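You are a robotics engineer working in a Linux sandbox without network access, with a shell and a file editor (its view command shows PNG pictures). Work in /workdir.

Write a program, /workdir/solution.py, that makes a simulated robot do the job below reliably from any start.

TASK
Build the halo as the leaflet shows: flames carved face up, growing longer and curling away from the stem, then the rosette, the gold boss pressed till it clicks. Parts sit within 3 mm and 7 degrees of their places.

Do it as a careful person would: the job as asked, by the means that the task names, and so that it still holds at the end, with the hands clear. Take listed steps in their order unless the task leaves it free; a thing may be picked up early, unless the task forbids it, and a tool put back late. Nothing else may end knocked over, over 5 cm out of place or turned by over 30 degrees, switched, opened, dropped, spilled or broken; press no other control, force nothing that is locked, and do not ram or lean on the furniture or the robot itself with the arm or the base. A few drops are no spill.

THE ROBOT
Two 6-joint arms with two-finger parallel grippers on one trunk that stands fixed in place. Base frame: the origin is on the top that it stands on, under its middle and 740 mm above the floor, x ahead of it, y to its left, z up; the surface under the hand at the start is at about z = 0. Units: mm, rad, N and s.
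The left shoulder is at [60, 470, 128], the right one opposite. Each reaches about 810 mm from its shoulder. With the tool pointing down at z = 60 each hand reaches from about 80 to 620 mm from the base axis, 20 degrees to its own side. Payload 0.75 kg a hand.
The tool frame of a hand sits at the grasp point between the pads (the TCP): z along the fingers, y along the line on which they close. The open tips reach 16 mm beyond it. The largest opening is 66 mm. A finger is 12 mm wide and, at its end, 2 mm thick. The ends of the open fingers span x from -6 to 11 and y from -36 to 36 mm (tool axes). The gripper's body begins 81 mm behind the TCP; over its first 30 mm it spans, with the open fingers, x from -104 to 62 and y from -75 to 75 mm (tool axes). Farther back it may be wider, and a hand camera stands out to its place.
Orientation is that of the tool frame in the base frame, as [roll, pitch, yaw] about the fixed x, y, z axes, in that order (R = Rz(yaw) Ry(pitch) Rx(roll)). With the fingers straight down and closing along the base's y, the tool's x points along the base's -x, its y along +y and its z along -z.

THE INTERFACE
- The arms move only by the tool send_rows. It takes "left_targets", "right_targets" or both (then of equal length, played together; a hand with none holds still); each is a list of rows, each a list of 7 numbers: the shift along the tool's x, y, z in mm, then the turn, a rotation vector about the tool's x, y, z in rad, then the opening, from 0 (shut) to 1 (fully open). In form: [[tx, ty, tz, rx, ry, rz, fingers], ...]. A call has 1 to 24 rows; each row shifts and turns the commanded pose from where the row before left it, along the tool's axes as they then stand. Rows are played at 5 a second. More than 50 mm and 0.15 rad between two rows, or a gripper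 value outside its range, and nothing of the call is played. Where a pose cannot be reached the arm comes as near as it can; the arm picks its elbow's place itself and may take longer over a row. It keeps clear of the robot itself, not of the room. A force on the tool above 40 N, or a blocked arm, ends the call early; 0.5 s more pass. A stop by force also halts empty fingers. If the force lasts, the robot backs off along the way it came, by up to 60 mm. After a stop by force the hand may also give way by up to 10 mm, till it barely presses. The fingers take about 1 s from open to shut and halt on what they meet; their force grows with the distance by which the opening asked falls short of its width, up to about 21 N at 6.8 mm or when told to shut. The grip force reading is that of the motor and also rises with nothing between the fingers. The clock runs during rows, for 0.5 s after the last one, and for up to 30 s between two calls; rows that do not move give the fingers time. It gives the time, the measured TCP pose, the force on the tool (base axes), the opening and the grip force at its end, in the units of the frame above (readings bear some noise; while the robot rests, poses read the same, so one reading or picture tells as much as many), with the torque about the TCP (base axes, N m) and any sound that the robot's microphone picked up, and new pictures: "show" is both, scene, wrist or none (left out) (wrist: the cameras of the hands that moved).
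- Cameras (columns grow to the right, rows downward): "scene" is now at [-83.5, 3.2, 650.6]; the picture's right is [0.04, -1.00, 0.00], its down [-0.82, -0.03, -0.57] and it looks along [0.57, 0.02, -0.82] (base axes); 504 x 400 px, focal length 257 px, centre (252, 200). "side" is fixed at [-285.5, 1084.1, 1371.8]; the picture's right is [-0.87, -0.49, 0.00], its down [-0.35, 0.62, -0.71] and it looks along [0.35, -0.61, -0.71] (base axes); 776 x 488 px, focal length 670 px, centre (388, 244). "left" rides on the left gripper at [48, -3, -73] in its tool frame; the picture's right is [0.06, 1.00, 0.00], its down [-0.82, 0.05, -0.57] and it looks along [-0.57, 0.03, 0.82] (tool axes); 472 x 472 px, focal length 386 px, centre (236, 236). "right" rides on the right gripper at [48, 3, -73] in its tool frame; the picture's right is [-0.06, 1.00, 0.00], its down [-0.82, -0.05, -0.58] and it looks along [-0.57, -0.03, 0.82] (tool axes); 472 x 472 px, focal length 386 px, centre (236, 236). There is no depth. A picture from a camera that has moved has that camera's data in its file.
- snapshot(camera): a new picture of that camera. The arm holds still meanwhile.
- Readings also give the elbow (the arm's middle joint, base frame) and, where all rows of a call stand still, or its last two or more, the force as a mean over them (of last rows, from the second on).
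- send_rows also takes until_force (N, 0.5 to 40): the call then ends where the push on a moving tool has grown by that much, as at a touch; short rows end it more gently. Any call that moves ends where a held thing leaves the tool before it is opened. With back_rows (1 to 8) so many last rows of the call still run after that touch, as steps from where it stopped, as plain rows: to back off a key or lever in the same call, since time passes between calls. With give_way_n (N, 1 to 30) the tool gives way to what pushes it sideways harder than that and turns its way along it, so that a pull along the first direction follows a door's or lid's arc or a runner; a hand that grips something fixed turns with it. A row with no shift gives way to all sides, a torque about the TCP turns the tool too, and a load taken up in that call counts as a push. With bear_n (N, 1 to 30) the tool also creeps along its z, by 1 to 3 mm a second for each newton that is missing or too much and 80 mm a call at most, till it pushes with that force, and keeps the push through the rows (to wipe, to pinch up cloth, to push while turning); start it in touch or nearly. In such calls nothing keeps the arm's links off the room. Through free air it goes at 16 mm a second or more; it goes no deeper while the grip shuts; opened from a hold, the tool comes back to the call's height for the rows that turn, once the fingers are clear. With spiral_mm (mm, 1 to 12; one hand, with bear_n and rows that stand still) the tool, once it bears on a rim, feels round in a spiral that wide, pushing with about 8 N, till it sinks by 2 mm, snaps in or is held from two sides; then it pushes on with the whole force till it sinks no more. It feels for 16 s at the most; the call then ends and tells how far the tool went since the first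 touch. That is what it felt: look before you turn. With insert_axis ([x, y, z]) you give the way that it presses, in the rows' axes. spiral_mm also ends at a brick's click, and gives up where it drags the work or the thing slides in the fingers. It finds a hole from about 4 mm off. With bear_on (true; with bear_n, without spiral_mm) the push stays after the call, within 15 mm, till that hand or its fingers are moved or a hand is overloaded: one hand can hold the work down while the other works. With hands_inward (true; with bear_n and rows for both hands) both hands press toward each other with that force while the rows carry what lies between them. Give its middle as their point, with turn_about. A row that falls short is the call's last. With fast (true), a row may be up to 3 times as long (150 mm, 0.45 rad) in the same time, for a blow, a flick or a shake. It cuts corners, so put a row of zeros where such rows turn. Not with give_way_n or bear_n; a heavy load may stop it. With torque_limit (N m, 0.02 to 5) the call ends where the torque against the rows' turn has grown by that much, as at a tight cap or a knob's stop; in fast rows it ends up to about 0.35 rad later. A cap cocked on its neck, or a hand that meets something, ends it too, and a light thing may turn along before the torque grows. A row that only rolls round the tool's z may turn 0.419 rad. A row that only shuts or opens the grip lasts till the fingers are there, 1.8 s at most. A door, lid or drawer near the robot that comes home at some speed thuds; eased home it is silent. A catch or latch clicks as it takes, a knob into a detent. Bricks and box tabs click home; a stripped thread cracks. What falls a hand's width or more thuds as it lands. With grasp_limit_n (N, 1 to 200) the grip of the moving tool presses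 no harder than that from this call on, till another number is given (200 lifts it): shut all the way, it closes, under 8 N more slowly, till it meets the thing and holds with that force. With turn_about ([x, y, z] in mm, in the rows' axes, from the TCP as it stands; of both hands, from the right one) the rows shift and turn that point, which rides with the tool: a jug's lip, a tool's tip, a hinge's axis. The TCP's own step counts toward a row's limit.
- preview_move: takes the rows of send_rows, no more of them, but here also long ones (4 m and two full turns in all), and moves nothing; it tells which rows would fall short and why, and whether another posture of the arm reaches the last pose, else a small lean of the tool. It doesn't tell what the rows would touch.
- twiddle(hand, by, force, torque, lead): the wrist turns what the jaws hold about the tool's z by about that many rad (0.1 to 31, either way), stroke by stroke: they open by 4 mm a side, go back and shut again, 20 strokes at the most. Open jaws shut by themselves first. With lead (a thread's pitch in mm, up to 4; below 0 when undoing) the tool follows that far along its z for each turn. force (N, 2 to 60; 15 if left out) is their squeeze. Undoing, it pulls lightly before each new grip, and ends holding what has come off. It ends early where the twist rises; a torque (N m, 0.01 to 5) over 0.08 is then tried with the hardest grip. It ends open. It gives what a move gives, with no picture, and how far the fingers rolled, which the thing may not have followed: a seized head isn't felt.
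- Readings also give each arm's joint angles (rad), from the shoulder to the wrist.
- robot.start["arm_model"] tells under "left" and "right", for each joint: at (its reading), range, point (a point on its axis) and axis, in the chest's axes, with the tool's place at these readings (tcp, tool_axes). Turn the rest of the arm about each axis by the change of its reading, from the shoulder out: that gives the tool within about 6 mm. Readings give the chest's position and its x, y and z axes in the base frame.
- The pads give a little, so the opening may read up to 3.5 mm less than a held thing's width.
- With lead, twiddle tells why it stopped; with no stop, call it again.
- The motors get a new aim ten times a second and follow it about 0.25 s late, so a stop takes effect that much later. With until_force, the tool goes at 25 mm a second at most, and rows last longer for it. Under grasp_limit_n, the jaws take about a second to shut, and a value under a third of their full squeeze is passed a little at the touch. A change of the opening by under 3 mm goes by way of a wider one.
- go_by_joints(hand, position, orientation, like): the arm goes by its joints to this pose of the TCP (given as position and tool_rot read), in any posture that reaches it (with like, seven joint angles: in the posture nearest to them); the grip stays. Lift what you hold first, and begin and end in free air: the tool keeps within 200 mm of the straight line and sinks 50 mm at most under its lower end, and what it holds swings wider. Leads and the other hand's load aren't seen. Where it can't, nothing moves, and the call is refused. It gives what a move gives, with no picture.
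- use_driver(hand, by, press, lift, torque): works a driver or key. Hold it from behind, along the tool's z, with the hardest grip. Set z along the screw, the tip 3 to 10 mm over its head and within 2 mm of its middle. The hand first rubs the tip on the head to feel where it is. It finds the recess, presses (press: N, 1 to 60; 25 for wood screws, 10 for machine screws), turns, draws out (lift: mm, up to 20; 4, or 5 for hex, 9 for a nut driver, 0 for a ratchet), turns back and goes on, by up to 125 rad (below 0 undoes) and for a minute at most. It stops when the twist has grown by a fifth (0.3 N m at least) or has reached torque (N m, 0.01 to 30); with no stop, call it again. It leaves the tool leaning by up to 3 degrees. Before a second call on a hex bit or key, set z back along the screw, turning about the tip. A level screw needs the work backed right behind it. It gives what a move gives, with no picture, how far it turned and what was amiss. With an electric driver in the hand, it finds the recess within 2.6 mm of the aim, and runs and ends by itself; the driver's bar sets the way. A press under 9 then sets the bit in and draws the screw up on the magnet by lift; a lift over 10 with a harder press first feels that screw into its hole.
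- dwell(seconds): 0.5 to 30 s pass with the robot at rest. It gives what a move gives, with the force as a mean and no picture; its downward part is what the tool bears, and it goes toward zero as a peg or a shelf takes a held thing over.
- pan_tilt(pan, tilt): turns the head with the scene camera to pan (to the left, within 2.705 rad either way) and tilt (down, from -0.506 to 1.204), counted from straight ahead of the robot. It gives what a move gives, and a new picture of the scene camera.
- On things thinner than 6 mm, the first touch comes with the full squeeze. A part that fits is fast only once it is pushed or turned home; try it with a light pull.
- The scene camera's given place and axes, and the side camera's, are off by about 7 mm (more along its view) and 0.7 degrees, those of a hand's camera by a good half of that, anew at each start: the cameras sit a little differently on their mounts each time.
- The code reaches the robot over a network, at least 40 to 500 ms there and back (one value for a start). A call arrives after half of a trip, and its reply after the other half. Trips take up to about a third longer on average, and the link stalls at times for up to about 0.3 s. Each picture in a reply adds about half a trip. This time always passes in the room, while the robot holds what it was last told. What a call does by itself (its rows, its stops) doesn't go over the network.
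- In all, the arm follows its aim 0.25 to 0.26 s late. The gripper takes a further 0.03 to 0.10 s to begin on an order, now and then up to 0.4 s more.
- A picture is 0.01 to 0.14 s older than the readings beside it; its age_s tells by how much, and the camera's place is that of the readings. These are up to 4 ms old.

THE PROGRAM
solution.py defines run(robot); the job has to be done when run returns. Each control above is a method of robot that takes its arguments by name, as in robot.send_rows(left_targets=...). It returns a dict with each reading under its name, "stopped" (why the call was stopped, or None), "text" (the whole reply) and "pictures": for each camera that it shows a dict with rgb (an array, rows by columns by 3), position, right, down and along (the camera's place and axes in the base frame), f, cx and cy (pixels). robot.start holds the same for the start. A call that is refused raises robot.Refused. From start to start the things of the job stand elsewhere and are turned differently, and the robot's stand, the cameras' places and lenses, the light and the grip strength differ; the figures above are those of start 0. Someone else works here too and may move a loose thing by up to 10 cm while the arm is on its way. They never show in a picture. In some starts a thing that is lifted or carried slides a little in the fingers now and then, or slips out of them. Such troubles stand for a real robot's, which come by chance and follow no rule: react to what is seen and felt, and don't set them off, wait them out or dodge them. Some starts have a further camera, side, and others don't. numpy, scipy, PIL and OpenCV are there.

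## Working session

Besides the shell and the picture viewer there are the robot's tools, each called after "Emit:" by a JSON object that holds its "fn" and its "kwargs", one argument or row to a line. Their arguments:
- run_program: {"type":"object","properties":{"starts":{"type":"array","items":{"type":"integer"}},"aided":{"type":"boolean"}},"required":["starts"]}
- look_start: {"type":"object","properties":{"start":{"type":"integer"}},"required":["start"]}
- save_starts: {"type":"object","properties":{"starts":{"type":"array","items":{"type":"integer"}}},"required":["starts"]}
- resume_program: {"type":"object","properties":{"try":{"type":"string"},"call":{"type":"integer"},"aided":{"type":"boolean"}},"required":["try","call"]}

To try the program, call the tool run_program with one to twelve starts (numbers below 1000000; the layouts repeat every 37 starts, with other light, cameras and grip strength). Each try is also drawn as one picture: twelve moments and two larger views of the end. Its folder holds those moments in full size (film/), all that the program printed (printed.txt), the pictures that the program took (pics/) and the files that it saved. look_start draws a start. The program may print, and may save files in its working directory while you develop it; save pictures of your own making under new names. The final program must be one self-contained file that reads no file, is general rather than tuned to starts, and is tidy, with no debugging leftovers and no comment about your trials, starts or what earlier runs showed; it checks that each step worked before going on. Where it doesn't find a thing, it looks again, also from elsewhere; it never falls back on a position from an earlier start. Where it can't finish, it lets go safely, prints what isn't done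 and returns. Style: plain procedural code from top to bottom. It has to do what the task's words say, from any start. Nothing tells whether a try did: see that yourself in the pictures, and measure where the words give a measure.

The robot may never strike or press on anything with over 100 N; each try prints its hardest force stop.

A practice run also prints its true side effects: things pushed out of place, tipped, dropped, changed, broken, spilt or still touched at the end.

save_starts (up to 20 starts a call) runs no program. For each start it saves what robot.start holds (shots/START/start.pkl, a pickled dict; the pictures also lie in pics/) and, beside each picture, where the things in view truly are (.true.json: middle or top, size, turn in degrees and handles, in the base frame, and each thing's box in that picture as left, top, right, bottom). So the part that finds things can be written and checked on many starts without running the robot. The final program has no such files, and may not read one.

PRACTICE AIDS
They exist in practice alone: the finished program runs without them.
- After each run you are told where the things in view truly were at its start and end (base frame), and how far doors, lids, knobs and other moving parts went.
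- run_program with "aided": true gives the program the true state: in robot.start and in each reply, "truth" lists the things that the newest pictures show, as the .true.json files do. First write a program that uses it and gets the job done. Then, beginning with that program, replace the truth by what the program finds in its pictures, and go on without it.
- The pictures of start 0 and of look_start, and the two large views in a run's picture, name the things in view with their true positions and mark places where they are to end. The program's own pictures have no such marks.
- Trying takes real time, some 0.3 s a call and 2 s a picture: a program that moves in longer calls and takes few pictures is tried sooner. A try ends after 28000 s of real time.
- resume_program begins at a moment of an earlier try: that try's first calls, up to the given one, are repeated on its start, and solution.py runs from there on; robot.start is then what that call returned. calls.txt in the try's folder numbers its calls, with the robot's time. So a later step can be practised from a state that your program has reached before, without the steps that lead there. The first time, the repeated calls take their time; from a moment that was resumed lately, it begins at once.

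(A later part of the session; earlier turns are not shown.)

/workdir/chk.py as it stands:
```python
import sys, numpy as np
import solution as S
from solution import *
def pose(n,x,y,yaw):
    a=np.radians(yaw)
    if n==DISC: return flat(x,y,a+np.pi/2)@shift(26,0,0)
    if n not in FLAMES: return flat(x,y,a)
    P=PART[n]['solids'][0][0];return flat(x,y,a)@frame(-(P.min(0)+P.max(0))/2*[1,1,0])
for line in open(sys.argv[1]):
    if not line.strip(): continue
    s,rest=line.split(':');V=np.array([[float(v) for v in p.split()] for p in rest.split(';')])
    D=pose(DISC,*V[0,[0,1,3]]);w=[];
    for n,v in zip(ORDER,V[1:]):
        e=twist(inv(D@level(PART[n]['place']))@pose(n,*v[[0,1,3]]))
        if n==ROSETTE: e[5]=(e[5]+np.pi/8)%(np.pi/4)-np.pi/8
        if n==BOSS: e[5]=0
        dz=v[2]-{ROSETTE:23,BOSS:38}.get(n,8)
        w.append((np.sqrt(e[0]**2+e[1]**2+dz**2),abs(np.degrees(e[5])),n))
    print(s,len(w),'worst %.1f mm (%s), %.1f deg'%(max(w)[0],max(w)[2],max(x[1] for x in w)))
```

Emit:
{"fn": "run_program", "kwargs": {
  "starts": [312,313,314,315,316,317,318,319,320,321,322,323]
}}

```text
start 312: the program ran to its end; ended at 1216 s after 362 calls; force stops 0; side effects: none; picture: runs/052_start312/film.png
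truly, at the start (base frame, mm): halo disc middle [288.0, -15.0, 19.0], turned -93.0 degrees; crown flame middle [115.0, -154.0, 8.0], turned 57.0 degrees; left long flame middle [191.0, 343.0, 8.0], turned -118.0 degrees; right long flame middle [250.0, -140.0, 8.0], turned 17.0 degrees; left medium flame middle [134.0, 154.0, 8.0], turned -140.0 degrees; right medium flame middle [393.0, 269.0, 8.0], turned -68.0 degrees; left short flame middle [378.0, -190.0, 8.0], turned -96.0 degrees; right short flame middle [365.0, 137.0, 8.0], turned 23.0 degrees; left tiny flame middle [235.0, 132.0, 8.0], turned -165.0 degrees; right tiny flame middle [210.0, -333.0, 8.0], turned -36.0 degrees; lotus rosette middle [506.0, -440.0, 7.0], turned 159.0 degrees; gold boss middle [497.0, 327.0, 9.0], turned 35.0 degrees; lantern roof middle [365.0, 545.0, 32.0], turned -90.0 degrees; bud finial middle [240.0, 450.0, 21.0], turned -90.0 degrees; battery candle middle [240.0, 650.0, 31.0], turned -90.0 degrees; lantern base middle [335.0, 790.0, 20.0], turned -90.0 degrees
truly, at the end (base frame, mm): halo disc middle [220.0, 6.0, 19.0], turned 110.0 degrees; crown flame middle [103.0, -37.0, 8.0], turned -160.0 degrees; left long flame middle [141.0, -78.0, 8.0], turned -124.0 degrees; right long flame middle [106.0, 18.0, 8.0], turned 164.0 degrees; left medium flame middle [197.0, -89.0, 8.0], turned -88.0 degrees; right medium flame middle [141.0, 63.0, 8.0], turned 128.0 degrees; left short flame middle [244.0, -67.0, 8.0], turned -51.0 degrees; right short flame middle [190.0, 77.0, 8.0], turned 93.0 degrees; left tiny flame middle [267.0, -25.0, 8.0], turned -15.0 degrees; right tiny flame middle [236.0, 60.0, 8.0], turned 57.0 degrees; lotus rosette middle [195.0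, -4.0, 23.0], turned -115.0 degrees; gold boss middle [195.0, -3.0, 38.0], turned -13.0 degrees; bud finial middle [240.0, 450.0, 21.0], turned -90.0 degrees; lantern roof middle [365.0, 545.0, 32.0], turned -90.0 degrees; battery candle middle [240.0, 650.0, 31.0], turned -90.0 degrees; lantern base middle [335.0, 790.0, 20.0], turned -90.0 degrees
The halo is built and the boss has clicked.

start 313: the program ran to its end; ended at 1352 s after 396 calls; force stops 0; side effects: none; picture: runs/052_start313/film.png
truly, at the start (base frame, mm): halo disc middle [260.0, 27.0, 19.0], turned 85.0 degrees; crown flame middle [134.0, -180.0, 8.0], turned -97.0 degrees; left long flame middle [335.0, 320.0, 8.0], turned -13.0 degrees; right long flame middle [123.0, -302.0, 8.0], turned -111.0 degrees; left medium flame middle [320.0, 222.0, 8.0], turned 116.0 degrees; right medium flame middle [243.0, -210.0, 8.0], turned -81.0 degrees; left short flame middle [379.0, -188.0, 8.0], turned 84.0 degrees; right short flame middle [196.0, 172.0, 8.0], turned 111.0 degrees; left tiny flame middle [164.0, 253.0, 8.0], turned -137.0 degrees; right tiny flame middle [312.0, -303.0, 8.0], turned 30.0 degrees; lotus rosette middle [410.0, 2.0, 7.0], turned -73.0 degrees; gold boss middle [82.0, 21.0, 9.0], turned 169.0 degrees; lantern roof middle [315.0, 545.0, 32.0], turned -90.0 degrees; bud finial middle [190.0, 450.0, 21.0], turned -90.0 degrees; battery candle middle [190.0, 650.0, 31.0], turned -90.0 degrees; lantern leaflet middle [568.0, 790.0, 133.0], turned -90.0 degrees
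truly, at the end (base frame, mm): halo disc middle [187.0, 1.0, 19.0], turned -74.0 degrees; crown flame middle [307.0, 34.0, 8.0], turned 16.0 degrees; left long flame middle [272.0, 77.0, 8.0], turned 52.0 degrees; right long flame middle [299.0, -21.0, 8.0], turned -20.0 degrees; left medium flame middle [217.0, 93.0, 8.0], turned 88.0 degrees; right medium flame middle [261.0, -63.0, 8.0], turned -56.0 degrees; left short flame middle [169.0, 75.0, 8.0], turned 124.0 degrees; right short flame middle [210.0, -73.0, 8.0], turned -92.0 degrees; left tiny flame middle [142.0, 35.0, 8.0], turned 160.0 degrees; right tiny flame middle [166.0, -52.0, 8.0], turned -128.0 degrees; lotus rosette middle [212.0, 8.0, 23.0], turned 16.0 degrees; gold boss middle [212.0, 7.0, 38.0], turned -116.0 degrees; lantern roof middle [315.0, 545.0, 32.0], turned -90.0 degrees; bud finial middle [190.0, 450.0, 21.0], turned -90.0 degrees; battery candle middle [190.0, 650.0, 31.0], turned -90.0 degrees; lantern base middle [285.0, 790.0, 20.0], turned -90.0 degrees
The halo is built and the boss has clicked.

start 314: the program ran to its end; ended at 1205 s after 358 calls; force stops 0; side effects: none; picture: runs/052_start314/film.png
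truly, at the start (base frame, mm): halo disc middle [152.0, 43.0, 19.0], turned 170.0 degrees; crown flame middle [468.0, -450.0, 8.0], turned -95.0 degrees; left long flame middle [372.0, 265.0, 8.0], turned -152.0 degrees; right long flame middle [414.0, -302.0, 8.0], turned 159.0 degrees; left medium flame middle [269.0, 379.0, 8.0], turned 25.0 degrees; right medium flame middle [366.0, 77.0, 8.0], turned -106.0 degrees; left short flame middle [306.0, -358.0, 8.0], turned 1.0 degrees; right short flame middle [313.0, -21.0, 8.0], turned -97.0 degrees; left tiny flame middle [197.0, 239.0, 8.0], turned 88.0 degrees; right tiny flame middle [447.0, -102.0, 8.0], turned 159.0 degrees; lotus rosette middle [381.0, -202.0, 7.0], turned 112.0 degrees; gold boss middle [265.0, -186.0, 9.0], turned -144.0 degrees; lantern roof middle [365.0, 545.0, 32.0], turned -90.0 degrees; bud finial middle [240.0, 450.0, 21.0], turned -90.0 degrees; battery candle middle [240.0, 650.0, 31.0], turned -90.0 degrees; lantern base middle [335.0, 790.0, 20.0], turned -90.0 degrees
truly, at the end (base frame, mm): halo disc middle [182.0, -16.0, 19.0], turned -76.0 degrees; crown flame middle [302.0, 14.0, 8.0], turned 14.0 degrees; left long flame middle [269.0, 58.0, 8.0], turned 50.0 degrees; right long flame middle [294.0, -41.0, 8.0], turned -22.0 degrees; left medium flame middle [215.0, 75.0, 8.0], turned 86.0 degrees; right medium flame middle [254.0, -82.0, 8.0], turned -58.0 degrees; left short flame middle [166.0, 59.0, 8.0], turned 122.0 degrees; right short flame middle [203.0, -90.0, 8.0], turned -94.0 degrees; left tiny flame middle [138.0, 19.0, 8.0], turned 158.0 degrees; right tiny flame middle [160.0, -68.0, 8.0], turned -130.0 degrees; lotus rosette middle [207.0, -10.0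, 23.0], turned 148.0 degrees; gold boss middle [207.0, -10.0, 38.0], turned -136.0 degrees; bud finial middle [240.0, 450.0, 21.0], turned -90.0 degrees; lantern roof middle [365.0, 545.0, 32.0], turned -90.0 degrees; battery candle middle [240.0, 650.0, 31.0], turned -90.0 degrees; lantern base middle [335.0, 790.0, 20.0], turned -90.0 degrees
The halo is built and the boss has clicked.

start 315: the program ran to its end; ended at 1367 s after 433 calls; force stops 0; side effects: none; picture: runs/052_start315/film.png
truly, at the start (base frame, mm): halo disc middle [267.0, 33.0, 19.0], turned -103.0 degrees; crown flame middle [272.0, -306.0, 8.0], turned -35.0 degrees; left long flame middle [552.0, 283.0, 8.0], turned 125.0 degrees; right long flame middle [432.0, 24.0, 8.0], turned 58.0 degrees; left medium flame middle [396.0, 204.0, 8.0], turned -125.0 degrees; right medium flame middle [343.0, -161.0, 8.0], turned -107.0 degrees; left short flame middle [132.0, -225.0, 8.0], turned -73.0 degrees; right short flame middle [350.0, 381.0, 8.0], turned 108.0 degrees; left tiny flame middle [192.0, 207.0, 8.0], turned 101.0 degrees; right tiny flame middle [434.0, -195.0, 8.0], turned 36.0 degrees; lotus rosette middle [163.0, -115.0, 7.0], turned -134.0 degrees; gold boss middle [276.0, 290.0, 9.0], turned -64.0 degrees; halo leaflet middle [610.0, -43.0, 133.0], turned -87.0 degrees
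truly, at the end (base frame, mm): halo disc middle [181.0, -6.0, 19.0], turned -76.0 degrees; crown flame middle [301.0, 25.0, 8.0], turned 15.0 degrees; left long flame middle [267.0, 69.0, 8.0], turned 51.0 degrees; right long flame middle [293.0, -30.0, 8.0], turned -21.0 degrees; left medium flame middle [213.0, 86.0, 8.0], turned 87.0 degrees; right medium flame middle [254.0, -71.0, 8.0], turned -58.0 degrees; left short flame middle [164.0, 68.0, 8.0], turned 123.0 degrees; right short flame middle [202.0, -80.0, 8.0], turned -94.0 degrees; left tiny flame middle [137.0, 29.0, 8.0], turned 158.0 degrees; right tiny flame middle [159.0, -58.0, 8.0], turned -130.0 degrees; lotus rosette middle [206.0, 0.0, 23.0], turned -31.0 degrees; gold boss middle [206.0, 0.0, 38.0], turned -107.0 degrees; bud finial middle [240.0, 450.0, 21.0], turned -90.0 degrees; lantern roof middle [365.0, 545.0, 32.0], turned -90.0 degrees; battery candle middle [240.0, 650.0, 31.0], turned -90.0 degrees; lantern base middle [335.0, 790.0, 20.0], turned -90.0 degrees
The right short flame did not go in and is laid down again.
The right short flame has slipped out of the fingers.
The halo is built and the boss has clicked.

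start 316: the program ran to its end; ended at 1485 s after 444 calls; force stops 0; side effects: none; picture: runs/052_start316/film.png
truly, at the start (base frame, mm): halo disc middle [216.0, -132.0, 19.0], turned 1.0 degrees; crown flame middle [352.0, -446.0, 8.0], turned 122.0 degrees; left long flame middle [272.0, 91.0, 8.0], turned 121.0 degrees; right long flame middle [381.0, -179.0, 8.0], turned -91.0 degrees; left medium flame middle [354.0, 319.0, 8.0], turned 158.0 degrees; right medium flame middle [96.0, -8.0, 8.0], turned -95.0 degrees; left short flame middle [305.0, -293.0, 8.0], turned 128.0 degrees; right short flame middle [376.0, 187.0, 8.0], turned -155.0 degrees; left tiny flame middle [396.0, 102.0, 8.0], turned -125.0 degrees; right tiny flame middle [70.0, -268.0, 8.0], turned -158.0 degrees; lotus rosette middle [440.0, -296.0, 7.0], turned -76.0 degrees; gold boss middle [351.0, -79.0, 9.0], turned 89.0 degrees; lantern roof middle [365.0, 495.0, 32.0], turned -90.0 degrees; bud finial middle [240.0, 400.0, 21.0], turned -90.0 degrees; battery candle middle [240.0, 600.0, 31.0], turned -90.0 degrees; lantern base middle [335.0, 740.0, 20.0], turned -90.0 degrees
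truly, at the end (base frame, mm): halo disc middle [199.0, -17.0, 19.0], turned -4.0 degrees; crown flame middle [208.0, 107.0, 8.0], turned 86.0 degrees; left long flame middle [156.0, 89.0, 8.0], turned 122.0 degrees; right long flame middle [257.0, 82.0, 8.0], turned 50.0 degrees; left medium flame middle [122.0, 43.0, 8.0], turned 158.0 degrees; right medium flame middle [283.0, 31.0, 8.0], turned 14.0 degrees; left short flame middle [122.0, -9.0, 8.0], turned -165.0 degrees; right short flame middle [275.0, -20.0, 8.0], turned -22.0 degrees; left tiny flame middle [151.0, -47.0, 8.0], turned -130.0 degrees; right tiny flame middle [241.0, -54.0, 8.0], turned -59.0 degrees; lotus rosette middle [200.0, 9.0, 23.0], turned -48.0 degrees; gold boss middle [201.0, 9.0, 38.0], turned 107.0 degrees; lantern roof middle [365.0, 495.0, 32.0], turned -90.0 degrees; bud finial middle [240.0, 400.0, 21.0], turned -90.0 degrees; battery candle middle [240.0, 600.0, 31.0], turned -90.0 degrees; lantern base middle [335.0, 740.0, 20.0], turned -90.0 degrees
The left short flame did not go in and is laid down again.
The right tiny flame did not go in and is laid down again.
The halo is built and the boss has clicked.

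start 317: the program ran to its end; ended at 1322 s after 406 calls; force stops 0; side effects: none; picture: runs/052_start317/film.png
truly, at the start (base frame, mm): halo disc middle [317.0, -9.0, 19.0], turned 25.0 degrees; crown flame middle [88.0, -242.0, 8.0], turned -105.0 degrees; left long flame middle [339.0, 166.0, 8.0], turned 56.0 degrees; right long flame middle [449.0, -224.0, 8.0], turned 30.0 degrees; left medium flame middle [526.0, 266.0, 8.0], turned 38.0 degrees; right medium flame middle [166.0, 282.0, 8.0], turned 76.0 degrees; left short flame middle [346.0, -341.0, 8.0], turned 17.0 degrees; right short flame middle [433.0, 338.0, 8.0], turned -34.0 degrees; left tiny flame middle [471.0, -37.0, 8.0], turned -49.0 degrees; right tiny flame middle [402.0, -412.0, 8.0], turned 169.0 degrees; lotus rosette middle [254.0, -298.0, 7.0], turned 33.0 degrees; gold boss middle [160.0, 71.0, 9.0], turned 154.0 degrees; halo leaflet middle [619.0, -10.0, 133.0], turned -90.0 degrees
truly, at the end (base frame, mm): halo disc middle [181.0, -22.0, 19.0], turned -73.0 degrees; crown flame middle [299.0, 15.0, 8.0], turned 18.0 degrees; left long flame middle [264.0, 57.0, 8.0], turned 53.0 degrees; right long flame middle [293.0, -40.0, 8.0], turned -19.0 degrees; left medium flame middle [209.0, 71.0, 8.0], turned 89.0 degrees; right medium flame middle [256.0, -83.0, 8.0], turned -55.0 degrees; left short flame middle [160.0, 52.0, 8.0], turned 125.0 degrees; right short flame middle [206.0, -94.0, 8.0], turned -91.0 degrees; left tiny flame middle [135.0, 11.0, 8.0], turned 161.0 degrees; right tiny flame middle [162.0, -75.0, 8.0], turned -127.0 degrees; lotus rosette middle [206.0, -14.0, 23.0], turned 62.0 degrees; gold boss middle [205.0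, -14.0, 38.0], turned 78.0 degrees; bud finial middle [240.0, 450.0, 21.0], turned -90.0 degrees; lantern roof middle [365.0, 545.0, 32.0], turned -90.0 degrees; battery candle middle [240.0, 650.0, 31.0], turned -90.0 degrees; lantern base middle [335.0, 790.0, 20.0], turned -90.0 degrees
The halo is built and the boss has clicked.

start 318: the program ran to its end; ended at 1402 s after 421 calls; force stops 0; side effects: none; picture: runs/052_start318/film.png
truly, at the start (base frame, mm): halo disc middle [358.0, 7.0, 19.0], turned 151.0 degrees; crown flame middle [543.0, -388.0, 8.0], turned -19.0 degrees; left long flame middle [191.0, 104.0, 8.0], turned -48.0 degrees; right long flame middle [409.0, -190.0, 8.0], turned 99.0 degrees; left medium flame middle [317.0, 222.0, 8.0], turned -85.0 degrees; right medium flame middle [416.0, 194.0, 8.0], turned -70.0 degrees; left short flame middle [116.0, -103.0, 8.0], turned -158.0 degrees; right short flame middle [205.0, 230.0, 8.0], turned 101.0 degrees; left tiny flame middle [399.0, 371.0, 8.0], turned -78.0 degrees; right tiny flame middle [318.0, -219.0, 8.0], turned -47.0 degrees; lotus rosette middle [515.0, -237.0, 7.0], turned 160.0 degrees; gold boss middle [186.0, -33.0, 9.0], turned 53.0 degrees; halo leaflet middle [619.0, 51.0, 133.0], turned -89.0 degrees
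truly, at the end (base frame, mm): halo disc middle [187.0, -9.0, 19.0], turned -74.0 degrees; crown flame middle [306.0, 26.0, 8.0], turned 17.0 degrees; left long flame middle [271.0, 68.0, 8.0], turned 53.0 degrees; right long flame middle [300.0, -29.0, 8.0], turned -20.0 degrees; left medium flame middle [216.0, 84.0, 8.0], turned 89.0 degrees; right medium flame middle [262.0, -72.0, 8.0], turned -56.0 degrees; left short flame middle [168.0, 65.0, 8.0], turned 124.0 degrees; right short flame middle [211.0, -82.0, 8.0], turned -92.0 degrees; left tiny flame middle [142.0, 24.0, 8.0], turned 161.0 degrees; right tiny flame middle [167.0, -62.0, 8.0], turned -128.0 degrees; lotus rosette middle [212.0, -2.0, 23.0], turned -118.0 degrees; gold boss middle [212.0, -2.0, 38.0], turned 148.0 degrees; bud finial middle [240.0, 450.0, 21.0], turned -90.0 degrees; lantern roof middle [365.0, 545.0, 32.0], turned -90.0 degrees; battery candle middle [240.0, 650.0, 31.0], turned -90.0 degrees; lantern base middle [335.0, 790.0, 20.0], turned -90.0 degrees
The right medium flame has slipped out of the fingers.
The left tiny flame did not go in and is laid down again.
The halo is built and the boss has clicked.

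start 319: the program ran to its end; ended at 1340 s after 414 calls; force stops 0; side effects: none; picture: runs/052_start319/film.png
truly, at the start (base frame, mm): halo disc middle [390.0, -56.0, 19.0], turned 9.0 degrees; crown flame middle [174.0, -81.0, 8.0], turned -158.0 degrees; left long flame middle [184.0, 96.0, 8.0], turned 0.0 degrees; right long flame middle [184.0, -3.0, 8.0], turned -4.0 degrees; left medium flame middle [295.0, 170.0, 8.0], turned -1.0 degrees; right medium flame middle [288.0, 88.0, 8.0], turned 13.0 degrees; left short flame middle [328.0, -350.0, 8.0], turned -119.0 degrees; right short flame middle [433.0, 277.0, 8.0], turned -49.0 degrees; left tiny flame middle [372.0, 383.0, 8.0], turned -91.0 degrees; right tiny flame middle [270.0, -160.0, 8.0], turned 98.0 degrees; lotus rosette middle [516.0, -371.0, 7.0], turned -33.0 degrees; gold boss middle [164.0, 263.0, 9.0], turned -78.0 degrees; lantern roof middle [365.0, 545.0, 32.0], turned -90.0 degrees; bud finial middle [240.0, 450.0, 21.0], turned -90.0 degrees; battery candle middle [240.0, 650.0, 31.0], turned -90.0 degrees; lantern base middle [335.0, 790.0, 20.0], turned -90.0 degrees
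truly, at the end (base frame, mm): halo disc middle [222.0, -25.0, 19.0], turned 36.0 degrees; crown flame middle [150.0, 76.0, 8.0], turned 125.0 degrees; left long flame middle [121.0, 28.0, 8.0], turned 161.0 degrees; right long flame middle [203.0, 87.0, 8.0], turned 90.0 degrees; left medium flame middle [125.0, -28.0, 8.0], turned -163.0 degrees; right medium flame middle [256.0, 66.0, 8.0], turned 54.0 degrees; left short flame middle [158.0, -68.0, 8.0], turned -126.0 degrees; right short flame middle [283.0, 21.0, 8.0], turned 18.0 degrees; left tiny flame middle [205.0, -79.0, 8.0], turned -90.0 degrees; right tiny flame middle [278.0, -27.0, 8.0], turned -19.0 degrees; lotus rosette middle [207.0, -4.0, 23.0], turned 37.0 degrees; gold boss middle [207.0, -4.0, 38.0], turned -111.0 degrees; bud finial middle [240.0, 450.0, 21.0], turned -90.0 degrees; lantern roof middle [365.0, 545.0, 32.0], turned -90.0 degrees; battery candle middle [240.0, 650.0, 31.0], turned -90.0 degrees; lantern base middle [335.0, 790.0, 20.0], turned -90.0 degrees
The crown flame did not go in and is laid down again.
The halo is built and the boss has clicked.

start 320: the program ran to its end; ended at 1318 s after 359 calls; force stops 0; side effects: none; picture: runs/052_start320/film.png
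truly, at the start (base frame, mm): halo disc middle [230.0, -18.0, 19.0], turned -52.0 degrees; crown flame middle [264.0, -248.0, 8.0], turned -145.0 degrees; left long flame middle [179.0, 311.0, 8.0], turned -88.0 degrees; right long flame middle [434.0, -301.0, 8.0], turned -78.0 degrees; left medium flame middle [370.0, 272.0, 8.0], turned -138.0 degrees; right medium flame middle [183.0, 173.0, 8.0], turned -24.0 degrees; left short flame middle [338.0, -360.0, 8.0], turned 126.0 degrees; right short flame middle [278.0, 295.0, 8.0], turned -149.0 degrees; left tiny flame middle [401.0, 91.0, 8.0], turned 59.0 degrees; right tiny flame middle [453.0, -149.0, 8.0], turned 11.0 degrees; lotus rosette middle [432.0, -51.0, 7.0], turned 134.0 degrees; gold boss middle [302.0, 144.0, 9.0], turned -9.0 degrees; halo leaflet middle [602.0, 73.0, 133.0], turned -90.0 degrees
truly, at the end (base frame, mm): halo disc middle [172.0, -14.0, 19.0], turned -70.0 degrees; crown flame middle [289.0, 29.0, 8.0], turned 20.0 degrees; left long flame middle [251.0, 69.0, 8.0], turned 56.0 degrees; right long flame middle [286.0, -26.0, 8.0], turned -16.0 degrees; left medium flame middle [195.0, 80.0, 8.0], turned 92.0 degrees; right medium flame middle [251.0, -71.0, 8.0], turned -52.0 degrees; left short flame middle [148.0, 58.0, 8.0], turned 128.0 degrees; right short flame middle [201.0, -85.0, 8.0], turned -87.0 degrees; left tiny flame middle [125.0, 16.0, 8.0], turned 164.0 degrees; right tiny flame middle [156.0, -68.0, 8.0], turned -123.0 degrees; lotus rosette middle [196.0, -5.0, 23.0], turned 155.0 degrees; gold boss middle [197.0, -5.0, 38.0], turned -30.0 degrees; bud finial middle [240.0, 450.0, 21.0], turned -90.0 degrees; lantern roof middle [365.0, 545.0, 32.0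], turned -90.0 degrees; battery candle middle [240.0, 650.0, 31.0], turned -90.0 degrees; lantern base middle [335.0, 790.0, 20.0], turned -90.0 degrees
The halo is built and the boss has clicked.

start 321: the program ran to its end; ended at 1172 s after 365 calls; force stops 0; side effects: none; picture: runs/052_start321/film.png
truly, at the start (base frame, mm): halo disc middle [191.0, 37.0, 19.0], turned 142.0 degrees; crown flame middle [377.0, -303.0, 8.0], turned -46.0 degrees; left long flame middle [354.0, 50.0, 8.0], turned 79.0 degrees; right long flame middle [438.0, -184.0, 8.0], turned 58.0 degrees; left medium flame middle [321.0, 227.0, 8.0], turned -111.0 degrees; right medium flame middle [459.0, -1.0, 8.0], turned -175.0 degrees; left short flame middle [337.0, -404.0, 8.0], turned -73.0 degrees; right short flame middle [429.0, 144.0, 8.0], turned 71.0 degrees; left tiny flame middle [158.0, 224.0, 8.0], turned 27.0 degrees; right tiny flame middle [273.0, -182.0, 8.0], turned 106.0 degrees; lotus rosette middle [362.0, -78.0, 7.0], turned 33.0 degrees; gold boss middle [384.0, 359.0, 9.0], turned -13.0 degrees; lantern roof middle [365.0, 545.0, 32.0], turned -90.0 degrees; bud finial middle [240.0, 450.0, 21.0], turned -90.0 degrees; battery candle middle [240.0, 650.0, 31.0], turned -90.0 degrees; lantern base middle [335.0, 790.0, 20.0], turned -90.0 degrees
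truly, at the end (base frame, mm): halo disc middle [183.0, -26.0, 19.0], turned -34.0 degrees; crown flame middle [252.0, 77.0, 8.0], turned 57.0 degrees; left long flame middle [198.0, 88.0, 8.0], turned 93.0 degrees; right long flame middle [282.0, 31.0, 8.0], turned 21.0 degrees; left medium flame middle [147.0, 65.0, 8.0], turned 128.0 degrees; right medium flame middle [280.0, -26.0, 8.0], turned -16.0 degrees; left short flame middle [121.0, 20.0, 8.0], turned 163.0 degrees; right short flame middle [248.0, -67.0, 8.0], turned -52.0 degrees; left tiny flame middle [127.0, -28.0, 8.0], turned -161.0 degrees; right tiny flame middle [201.0, -79.0, 8.0], turned -88.0 degrees; lotus rosette middle [197.0, -4.0, 23.0], turned 55.0 degrees; gold boss middle [198.0, -4.0, 38.0], turned -55.0 degrees; bud finial middle [240.0, 450.0, 21.0], turned -90.0 degrees; lantern roof middle [365.0, 545.0, 32.0], turned -90.0 degrees; battery candle middle [240.0, 650.0, 31.0], turned -90.0 degrees; lantern base middle [335.0, 790.0, 20.0], turned -90.0 degrees
The halo is built and the boss has clicked.

start 322: the program ran to its end; ended at 1260 s after 396 calls; force stops 0; side effects: none; picture: runs/052_start322/film.png
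truly, at the start (base frame, mm): halo disc middle [254.0, -63.0, 19.0], turned -2.0 degrees; crown flame middle [95.0, -294.0, 8.0], turned 118.0 degrees; left long flame middle [400.0, 95.0, 8.0], turned -101.0 degrees; right long flame middle [90.0, 58.0, 8.0], turned 96.0 degrees; left medium flame middle [253.0, 295.0, 8.0], turned 53.0 degrees; right medium flame middle [234.0, 103.0, 8.0], turned 62.0 degrees; left short flame middle [378.0, -142.0, 8.0], turned 120.0 degrees; right short flame middle [164.0, 205.0, 8.0], turned 32.0 degrees; left tiny flame middle [379.0, 206.0, 8.0], turned -123.0 degrees; right tiny flame middle [187.0, -219.0, 8.0], turned 84.0 degrees; lotus rosette middle [415.0, -328.0, 7.0], turned 139.0 degrees; gold boss middle [299.0, 97.0, 9.0], turned -174.0 degrees; halo leaflet middle [559.0, 9.0, 133.0], turned -90.0 degrees
truly, at the end (base frame, mm): halo disc middle [196.0, -21.0, 19.0], turned 0.0 degrees; crown flame middle [197.0, 103.0, 8.0], turned 90.0 degrees; left long flame middle [146.0, 82.0, 8.0], turned 126.0 degrees; right long flame middle [247.0, 81.0, 8.0], turned 55.0 degrees; left medium flame middle [115.0, 34.0, 8.0], turned 162.0 degrees; right medium flame middle [277.0, 33.0, 8.0], turned 18.0 degrees; left short flame middle [119.0, -18.0, 8.0], turned -163.0 degrees; right short flame middle [273.0, -19.0, 8.0], turned -18.0 degrees; left tiny flame middle [151.0, -55.0, 8.0], turned -126.0 degrees; right tiny flame middle [241.0, -55.0, 8.0], turned -54.0 degrees; lotus rosette middle [196.0, 5.0, 23.0], turned 180.0 degrees; gold boss middle [196.0, 5.0, 38.0], turned 171.0 degrees; lantern roof middle [315.0, 545.0, 32.0], turned -90.0 degrees; bud finial middle [190.0, 450.0, 21.0], turned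 -90.0 degrees; battery candle middle [190.0, 650.0, 31.0], turned -90.0 degrees; lantern base middle [285.0, 790.0, 20.0], turned -90.0 degrees
The right long flame has slipped out of the fingers.
The left tiny flame did not go in and is laid down again.
The halo is built and the boss has clicked.

start 323: the program ran to its end; ended at 1246 s after 373 calls; force stops 0; side effects: none; picture: runs/052_start323/film.png
truly, at the start (base frame, mm): halo disc middle [323.0, -23.0, 19.0], turned 80.0 degrees; crown flame middle [425.0, -366.0, 8.0], turned 38.0 degrees; left long flame middle [353.0, 125.0, 8.0], turned 164.0 degrees; right long flame middle [314.0, -228.0, 8.0], turned -72.0 degrees; left medium flame middle [194.0, 253.0, 8.0], turned 171.0 degrees; right medium flame middle [183.0, 129.0, 8.0], turned 56.0 degrees; left short flame middle [276.0, -465.0, 8.0], turned 157.0 degrees; right short flame middle [325.0, 248.0, 8.0], turned -104.0 degrees; left tiny flame middle [40.0, 293.0, 8.0], turned 91.0 degrees; right tiny flame middle [99.0, 7.0, 8.0], turned 144.0 degrees; lotus rosette middle [139.0, -196.0, 7.0], turned -95.0 degrees; gold boss middle [189.0, 351.0, 9.0], turned -10.0 degrees; lantern roof middle [315.0, 545.0, 32.0], turned -90.0 degrees; bud finial middle [190.0, 450.0, 21.0], turned -90.0 degrees; battery candle middle [190.0, 650.0, 31.0], turned -90.0 degrees; lantern leaflet middle [569.0, 790.0, 133.0], turned -90.0 degrees
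truly, at the end (base frame, mm): halo disc middle [198.0, -16.0, 19.0], turned -72.0 degrees; crown flame middle [316.0, 23.0, 8.0], turned 19.0 degrees; left long flame middle [279.0, 65.0, 8.0], turned 55.0 degrees; right long flame middle [311.0, -32.0, 8.0], turned -17.0 degrees; left medium flame middle [224.0, 78.0, 8.0], turned 91.0 degrees; right medium flame middle [275.0, -76.0, 8.0], turned -53.0 degrees; left short flame middle [176.0, 57.0, 8.0], turned 126.0 degrees; right short flame middle [224.0, -88.0, 8.0], turned -90.0 degrees; left tiny flame middle [152.0, 16.0, 8.0], turned 162.0 degrees; right tiny flame middle [180.0, -69.0, 8.0], turned -126.0 degrees; lotus rosette middle [223.0, -8.0, 23.0], turned -72.0 degrees; gold boss middle [223.0, -8.0, 38.0], turned -32.0 degrees; lantern roof middle [315.0, 545.0, 32.0], turned -90.0 degrees; bud finial middle [190.0, 450.0, 21.0], turned -90.0 degrees; battery candle middle [190.0, 650.0, 31.0], turned -90.0 degrees; lantern base middle [285.0, 790.0, 20.0], turned -90.0 degrees
The halo is built and the boss has clicked.
```

```bash
cd /workdir && cat > end052.txt <<'EOF'
312: 220 6 19 110;103 -37 8 -160;141 -78 8 -124;106 18 8 164;197 -89 8 -88;141 63 8 128;244 -67 8 -51;190 77 8 93;267 -25 8 -15;236 60 8 57;195 -4 23 -115;195 -3 38 -13
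313: 187 1 19 -74;307 34 8 16;272 77 8 52;299 -21 8 -20;217 93 8 88;261 -63 8 -56;169 75 8 124;210 -73 8 -92;142 35 8 160;166 -52 8 -128;212 8 23 16;212 7 38 -116
314: 182 -16 19 -76;302 14 8 14;269 58 8 50;294 -41 8 -22;215 75 8 86;254 -82 8 -58;166 59 8 122;203 -90 8 -94;138 19 8 158;160 -68 8 -130;207 -10 23 148;207 -10 38 -136
315: 181 -6 19 -76;301 25 8 15;267 69 8 51;293 -30 8 -21;213 86 8 87;254 -71 8 -58;164 68 8 123;202 -80 8 -94;137 29 8 158;159 -58 8 -130;206 0 23 -31;206 0 38 -107
316: 199 -17 19 -4;208 107 8 86;156 89 8 122;257 82 8 50;122 43 8 158;283 31 8 14;122 -9 8 -165;275 -20 8 -22;151 -47 8 -130;241 -54 8 -59;200 9 23 -48;201 9 38 107
317: 181 -22 19 -73;299 15 8 18;264 57 8 53;293 -40 8 -19;209 71 8 89;256 -83 8 -55;160 52 8 125;206 -94 8 -91;135 11 8 161;162 -75 8 -127;206 -14 23 62;205 -14 38 78
318: 187 -9 19 -74;306 26 8 17;271 68 8 53;300 -29 8 -20;216 84 8 89;262 -72 8 -56;168 65 8 124;211 -82 8 -92;142 24 8 161;167 -62 8 -128;212 -2 23 -118;212 -2 38 148
319: 222 -25 19 36;150 76 8 125;121 28 8 161;203 87 8 90;125 -28 8 -163;256 66 8 54;158 -68 8 -126;283 21 8 18;205 -79 8 -90;278 -27 8 -19;207 -4 23 37;207 -4 38 -111
320: 172 -14 19 -70;289 29 8 20;251 69 8 56;286 -26 8 -16;195 80 8 92;251 -71 8 -52;148 58 8 128;201 -85 8 -87;125 16 8 164;156 -68 8 -123;196 -5 23 155;197 -5 38 -30
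321: 183 -26 19 -34;252 77 8 57;198 88 8 93;282 31 8 21;147 65 8 128;280 -26 8 -16;121 20 8 163;248 -67 8 -52;127 -28 8 -161;201 -79 8 -88;197 -4 23 55;198 -4 38 -55
322: 196 -21 19 0;197 103 8 90;146 82 8 126;247 81 8 55;115 34 8 162;277 33 8 18;119 -18 8 -163;273 -19 8 -18;151 -55 8 -126;241 -55 8 -54;196 5 23 180;196 5 38 171
323: 198 -16 19 -72;316 23 8 19;279 65 8 55;311 -32 8 -17;224 78 8 91;275 -76 8 -53;176 57 8 126;224 -88 8 -90;152 16 8 162;180 -69 8 -126;223 -8 23 -72;223 -8 38 -32
EOF
python3 chk.py end052.txt; cmp solution.py solution_052.py && echo same
```

```text
312 11 worst 1.3 mm (right short flame), 1.0 deg
313 11 worst 1.5 mm (left long flame), 0.0 deg
314 11 worst 0.7 mm (left medium flame), 1.0 deg
315 11 worst 1.2 mm (left short flame), 1.0 deg
316 11 worst 1.2 mm (left tiny flame), 1.0 deg
317 11 worst 1.4 mm (right long flame), 1.0 deg
318 11 worst 0.9 mm (right long flame), 1.0 deg
319 11 worst 1.1 mm (right short flame), 1.0 deg
320 11 worst 1.1 mm (left short flame), 1.0 deg
321 11 worst 0.9 mm (left medium flame), 1.0 deg
322 11 worst 1.2 mm (left long flame), 1.0 deg
323 11 worst 1.0 mm (left short flame), 1.0 deg
same
```

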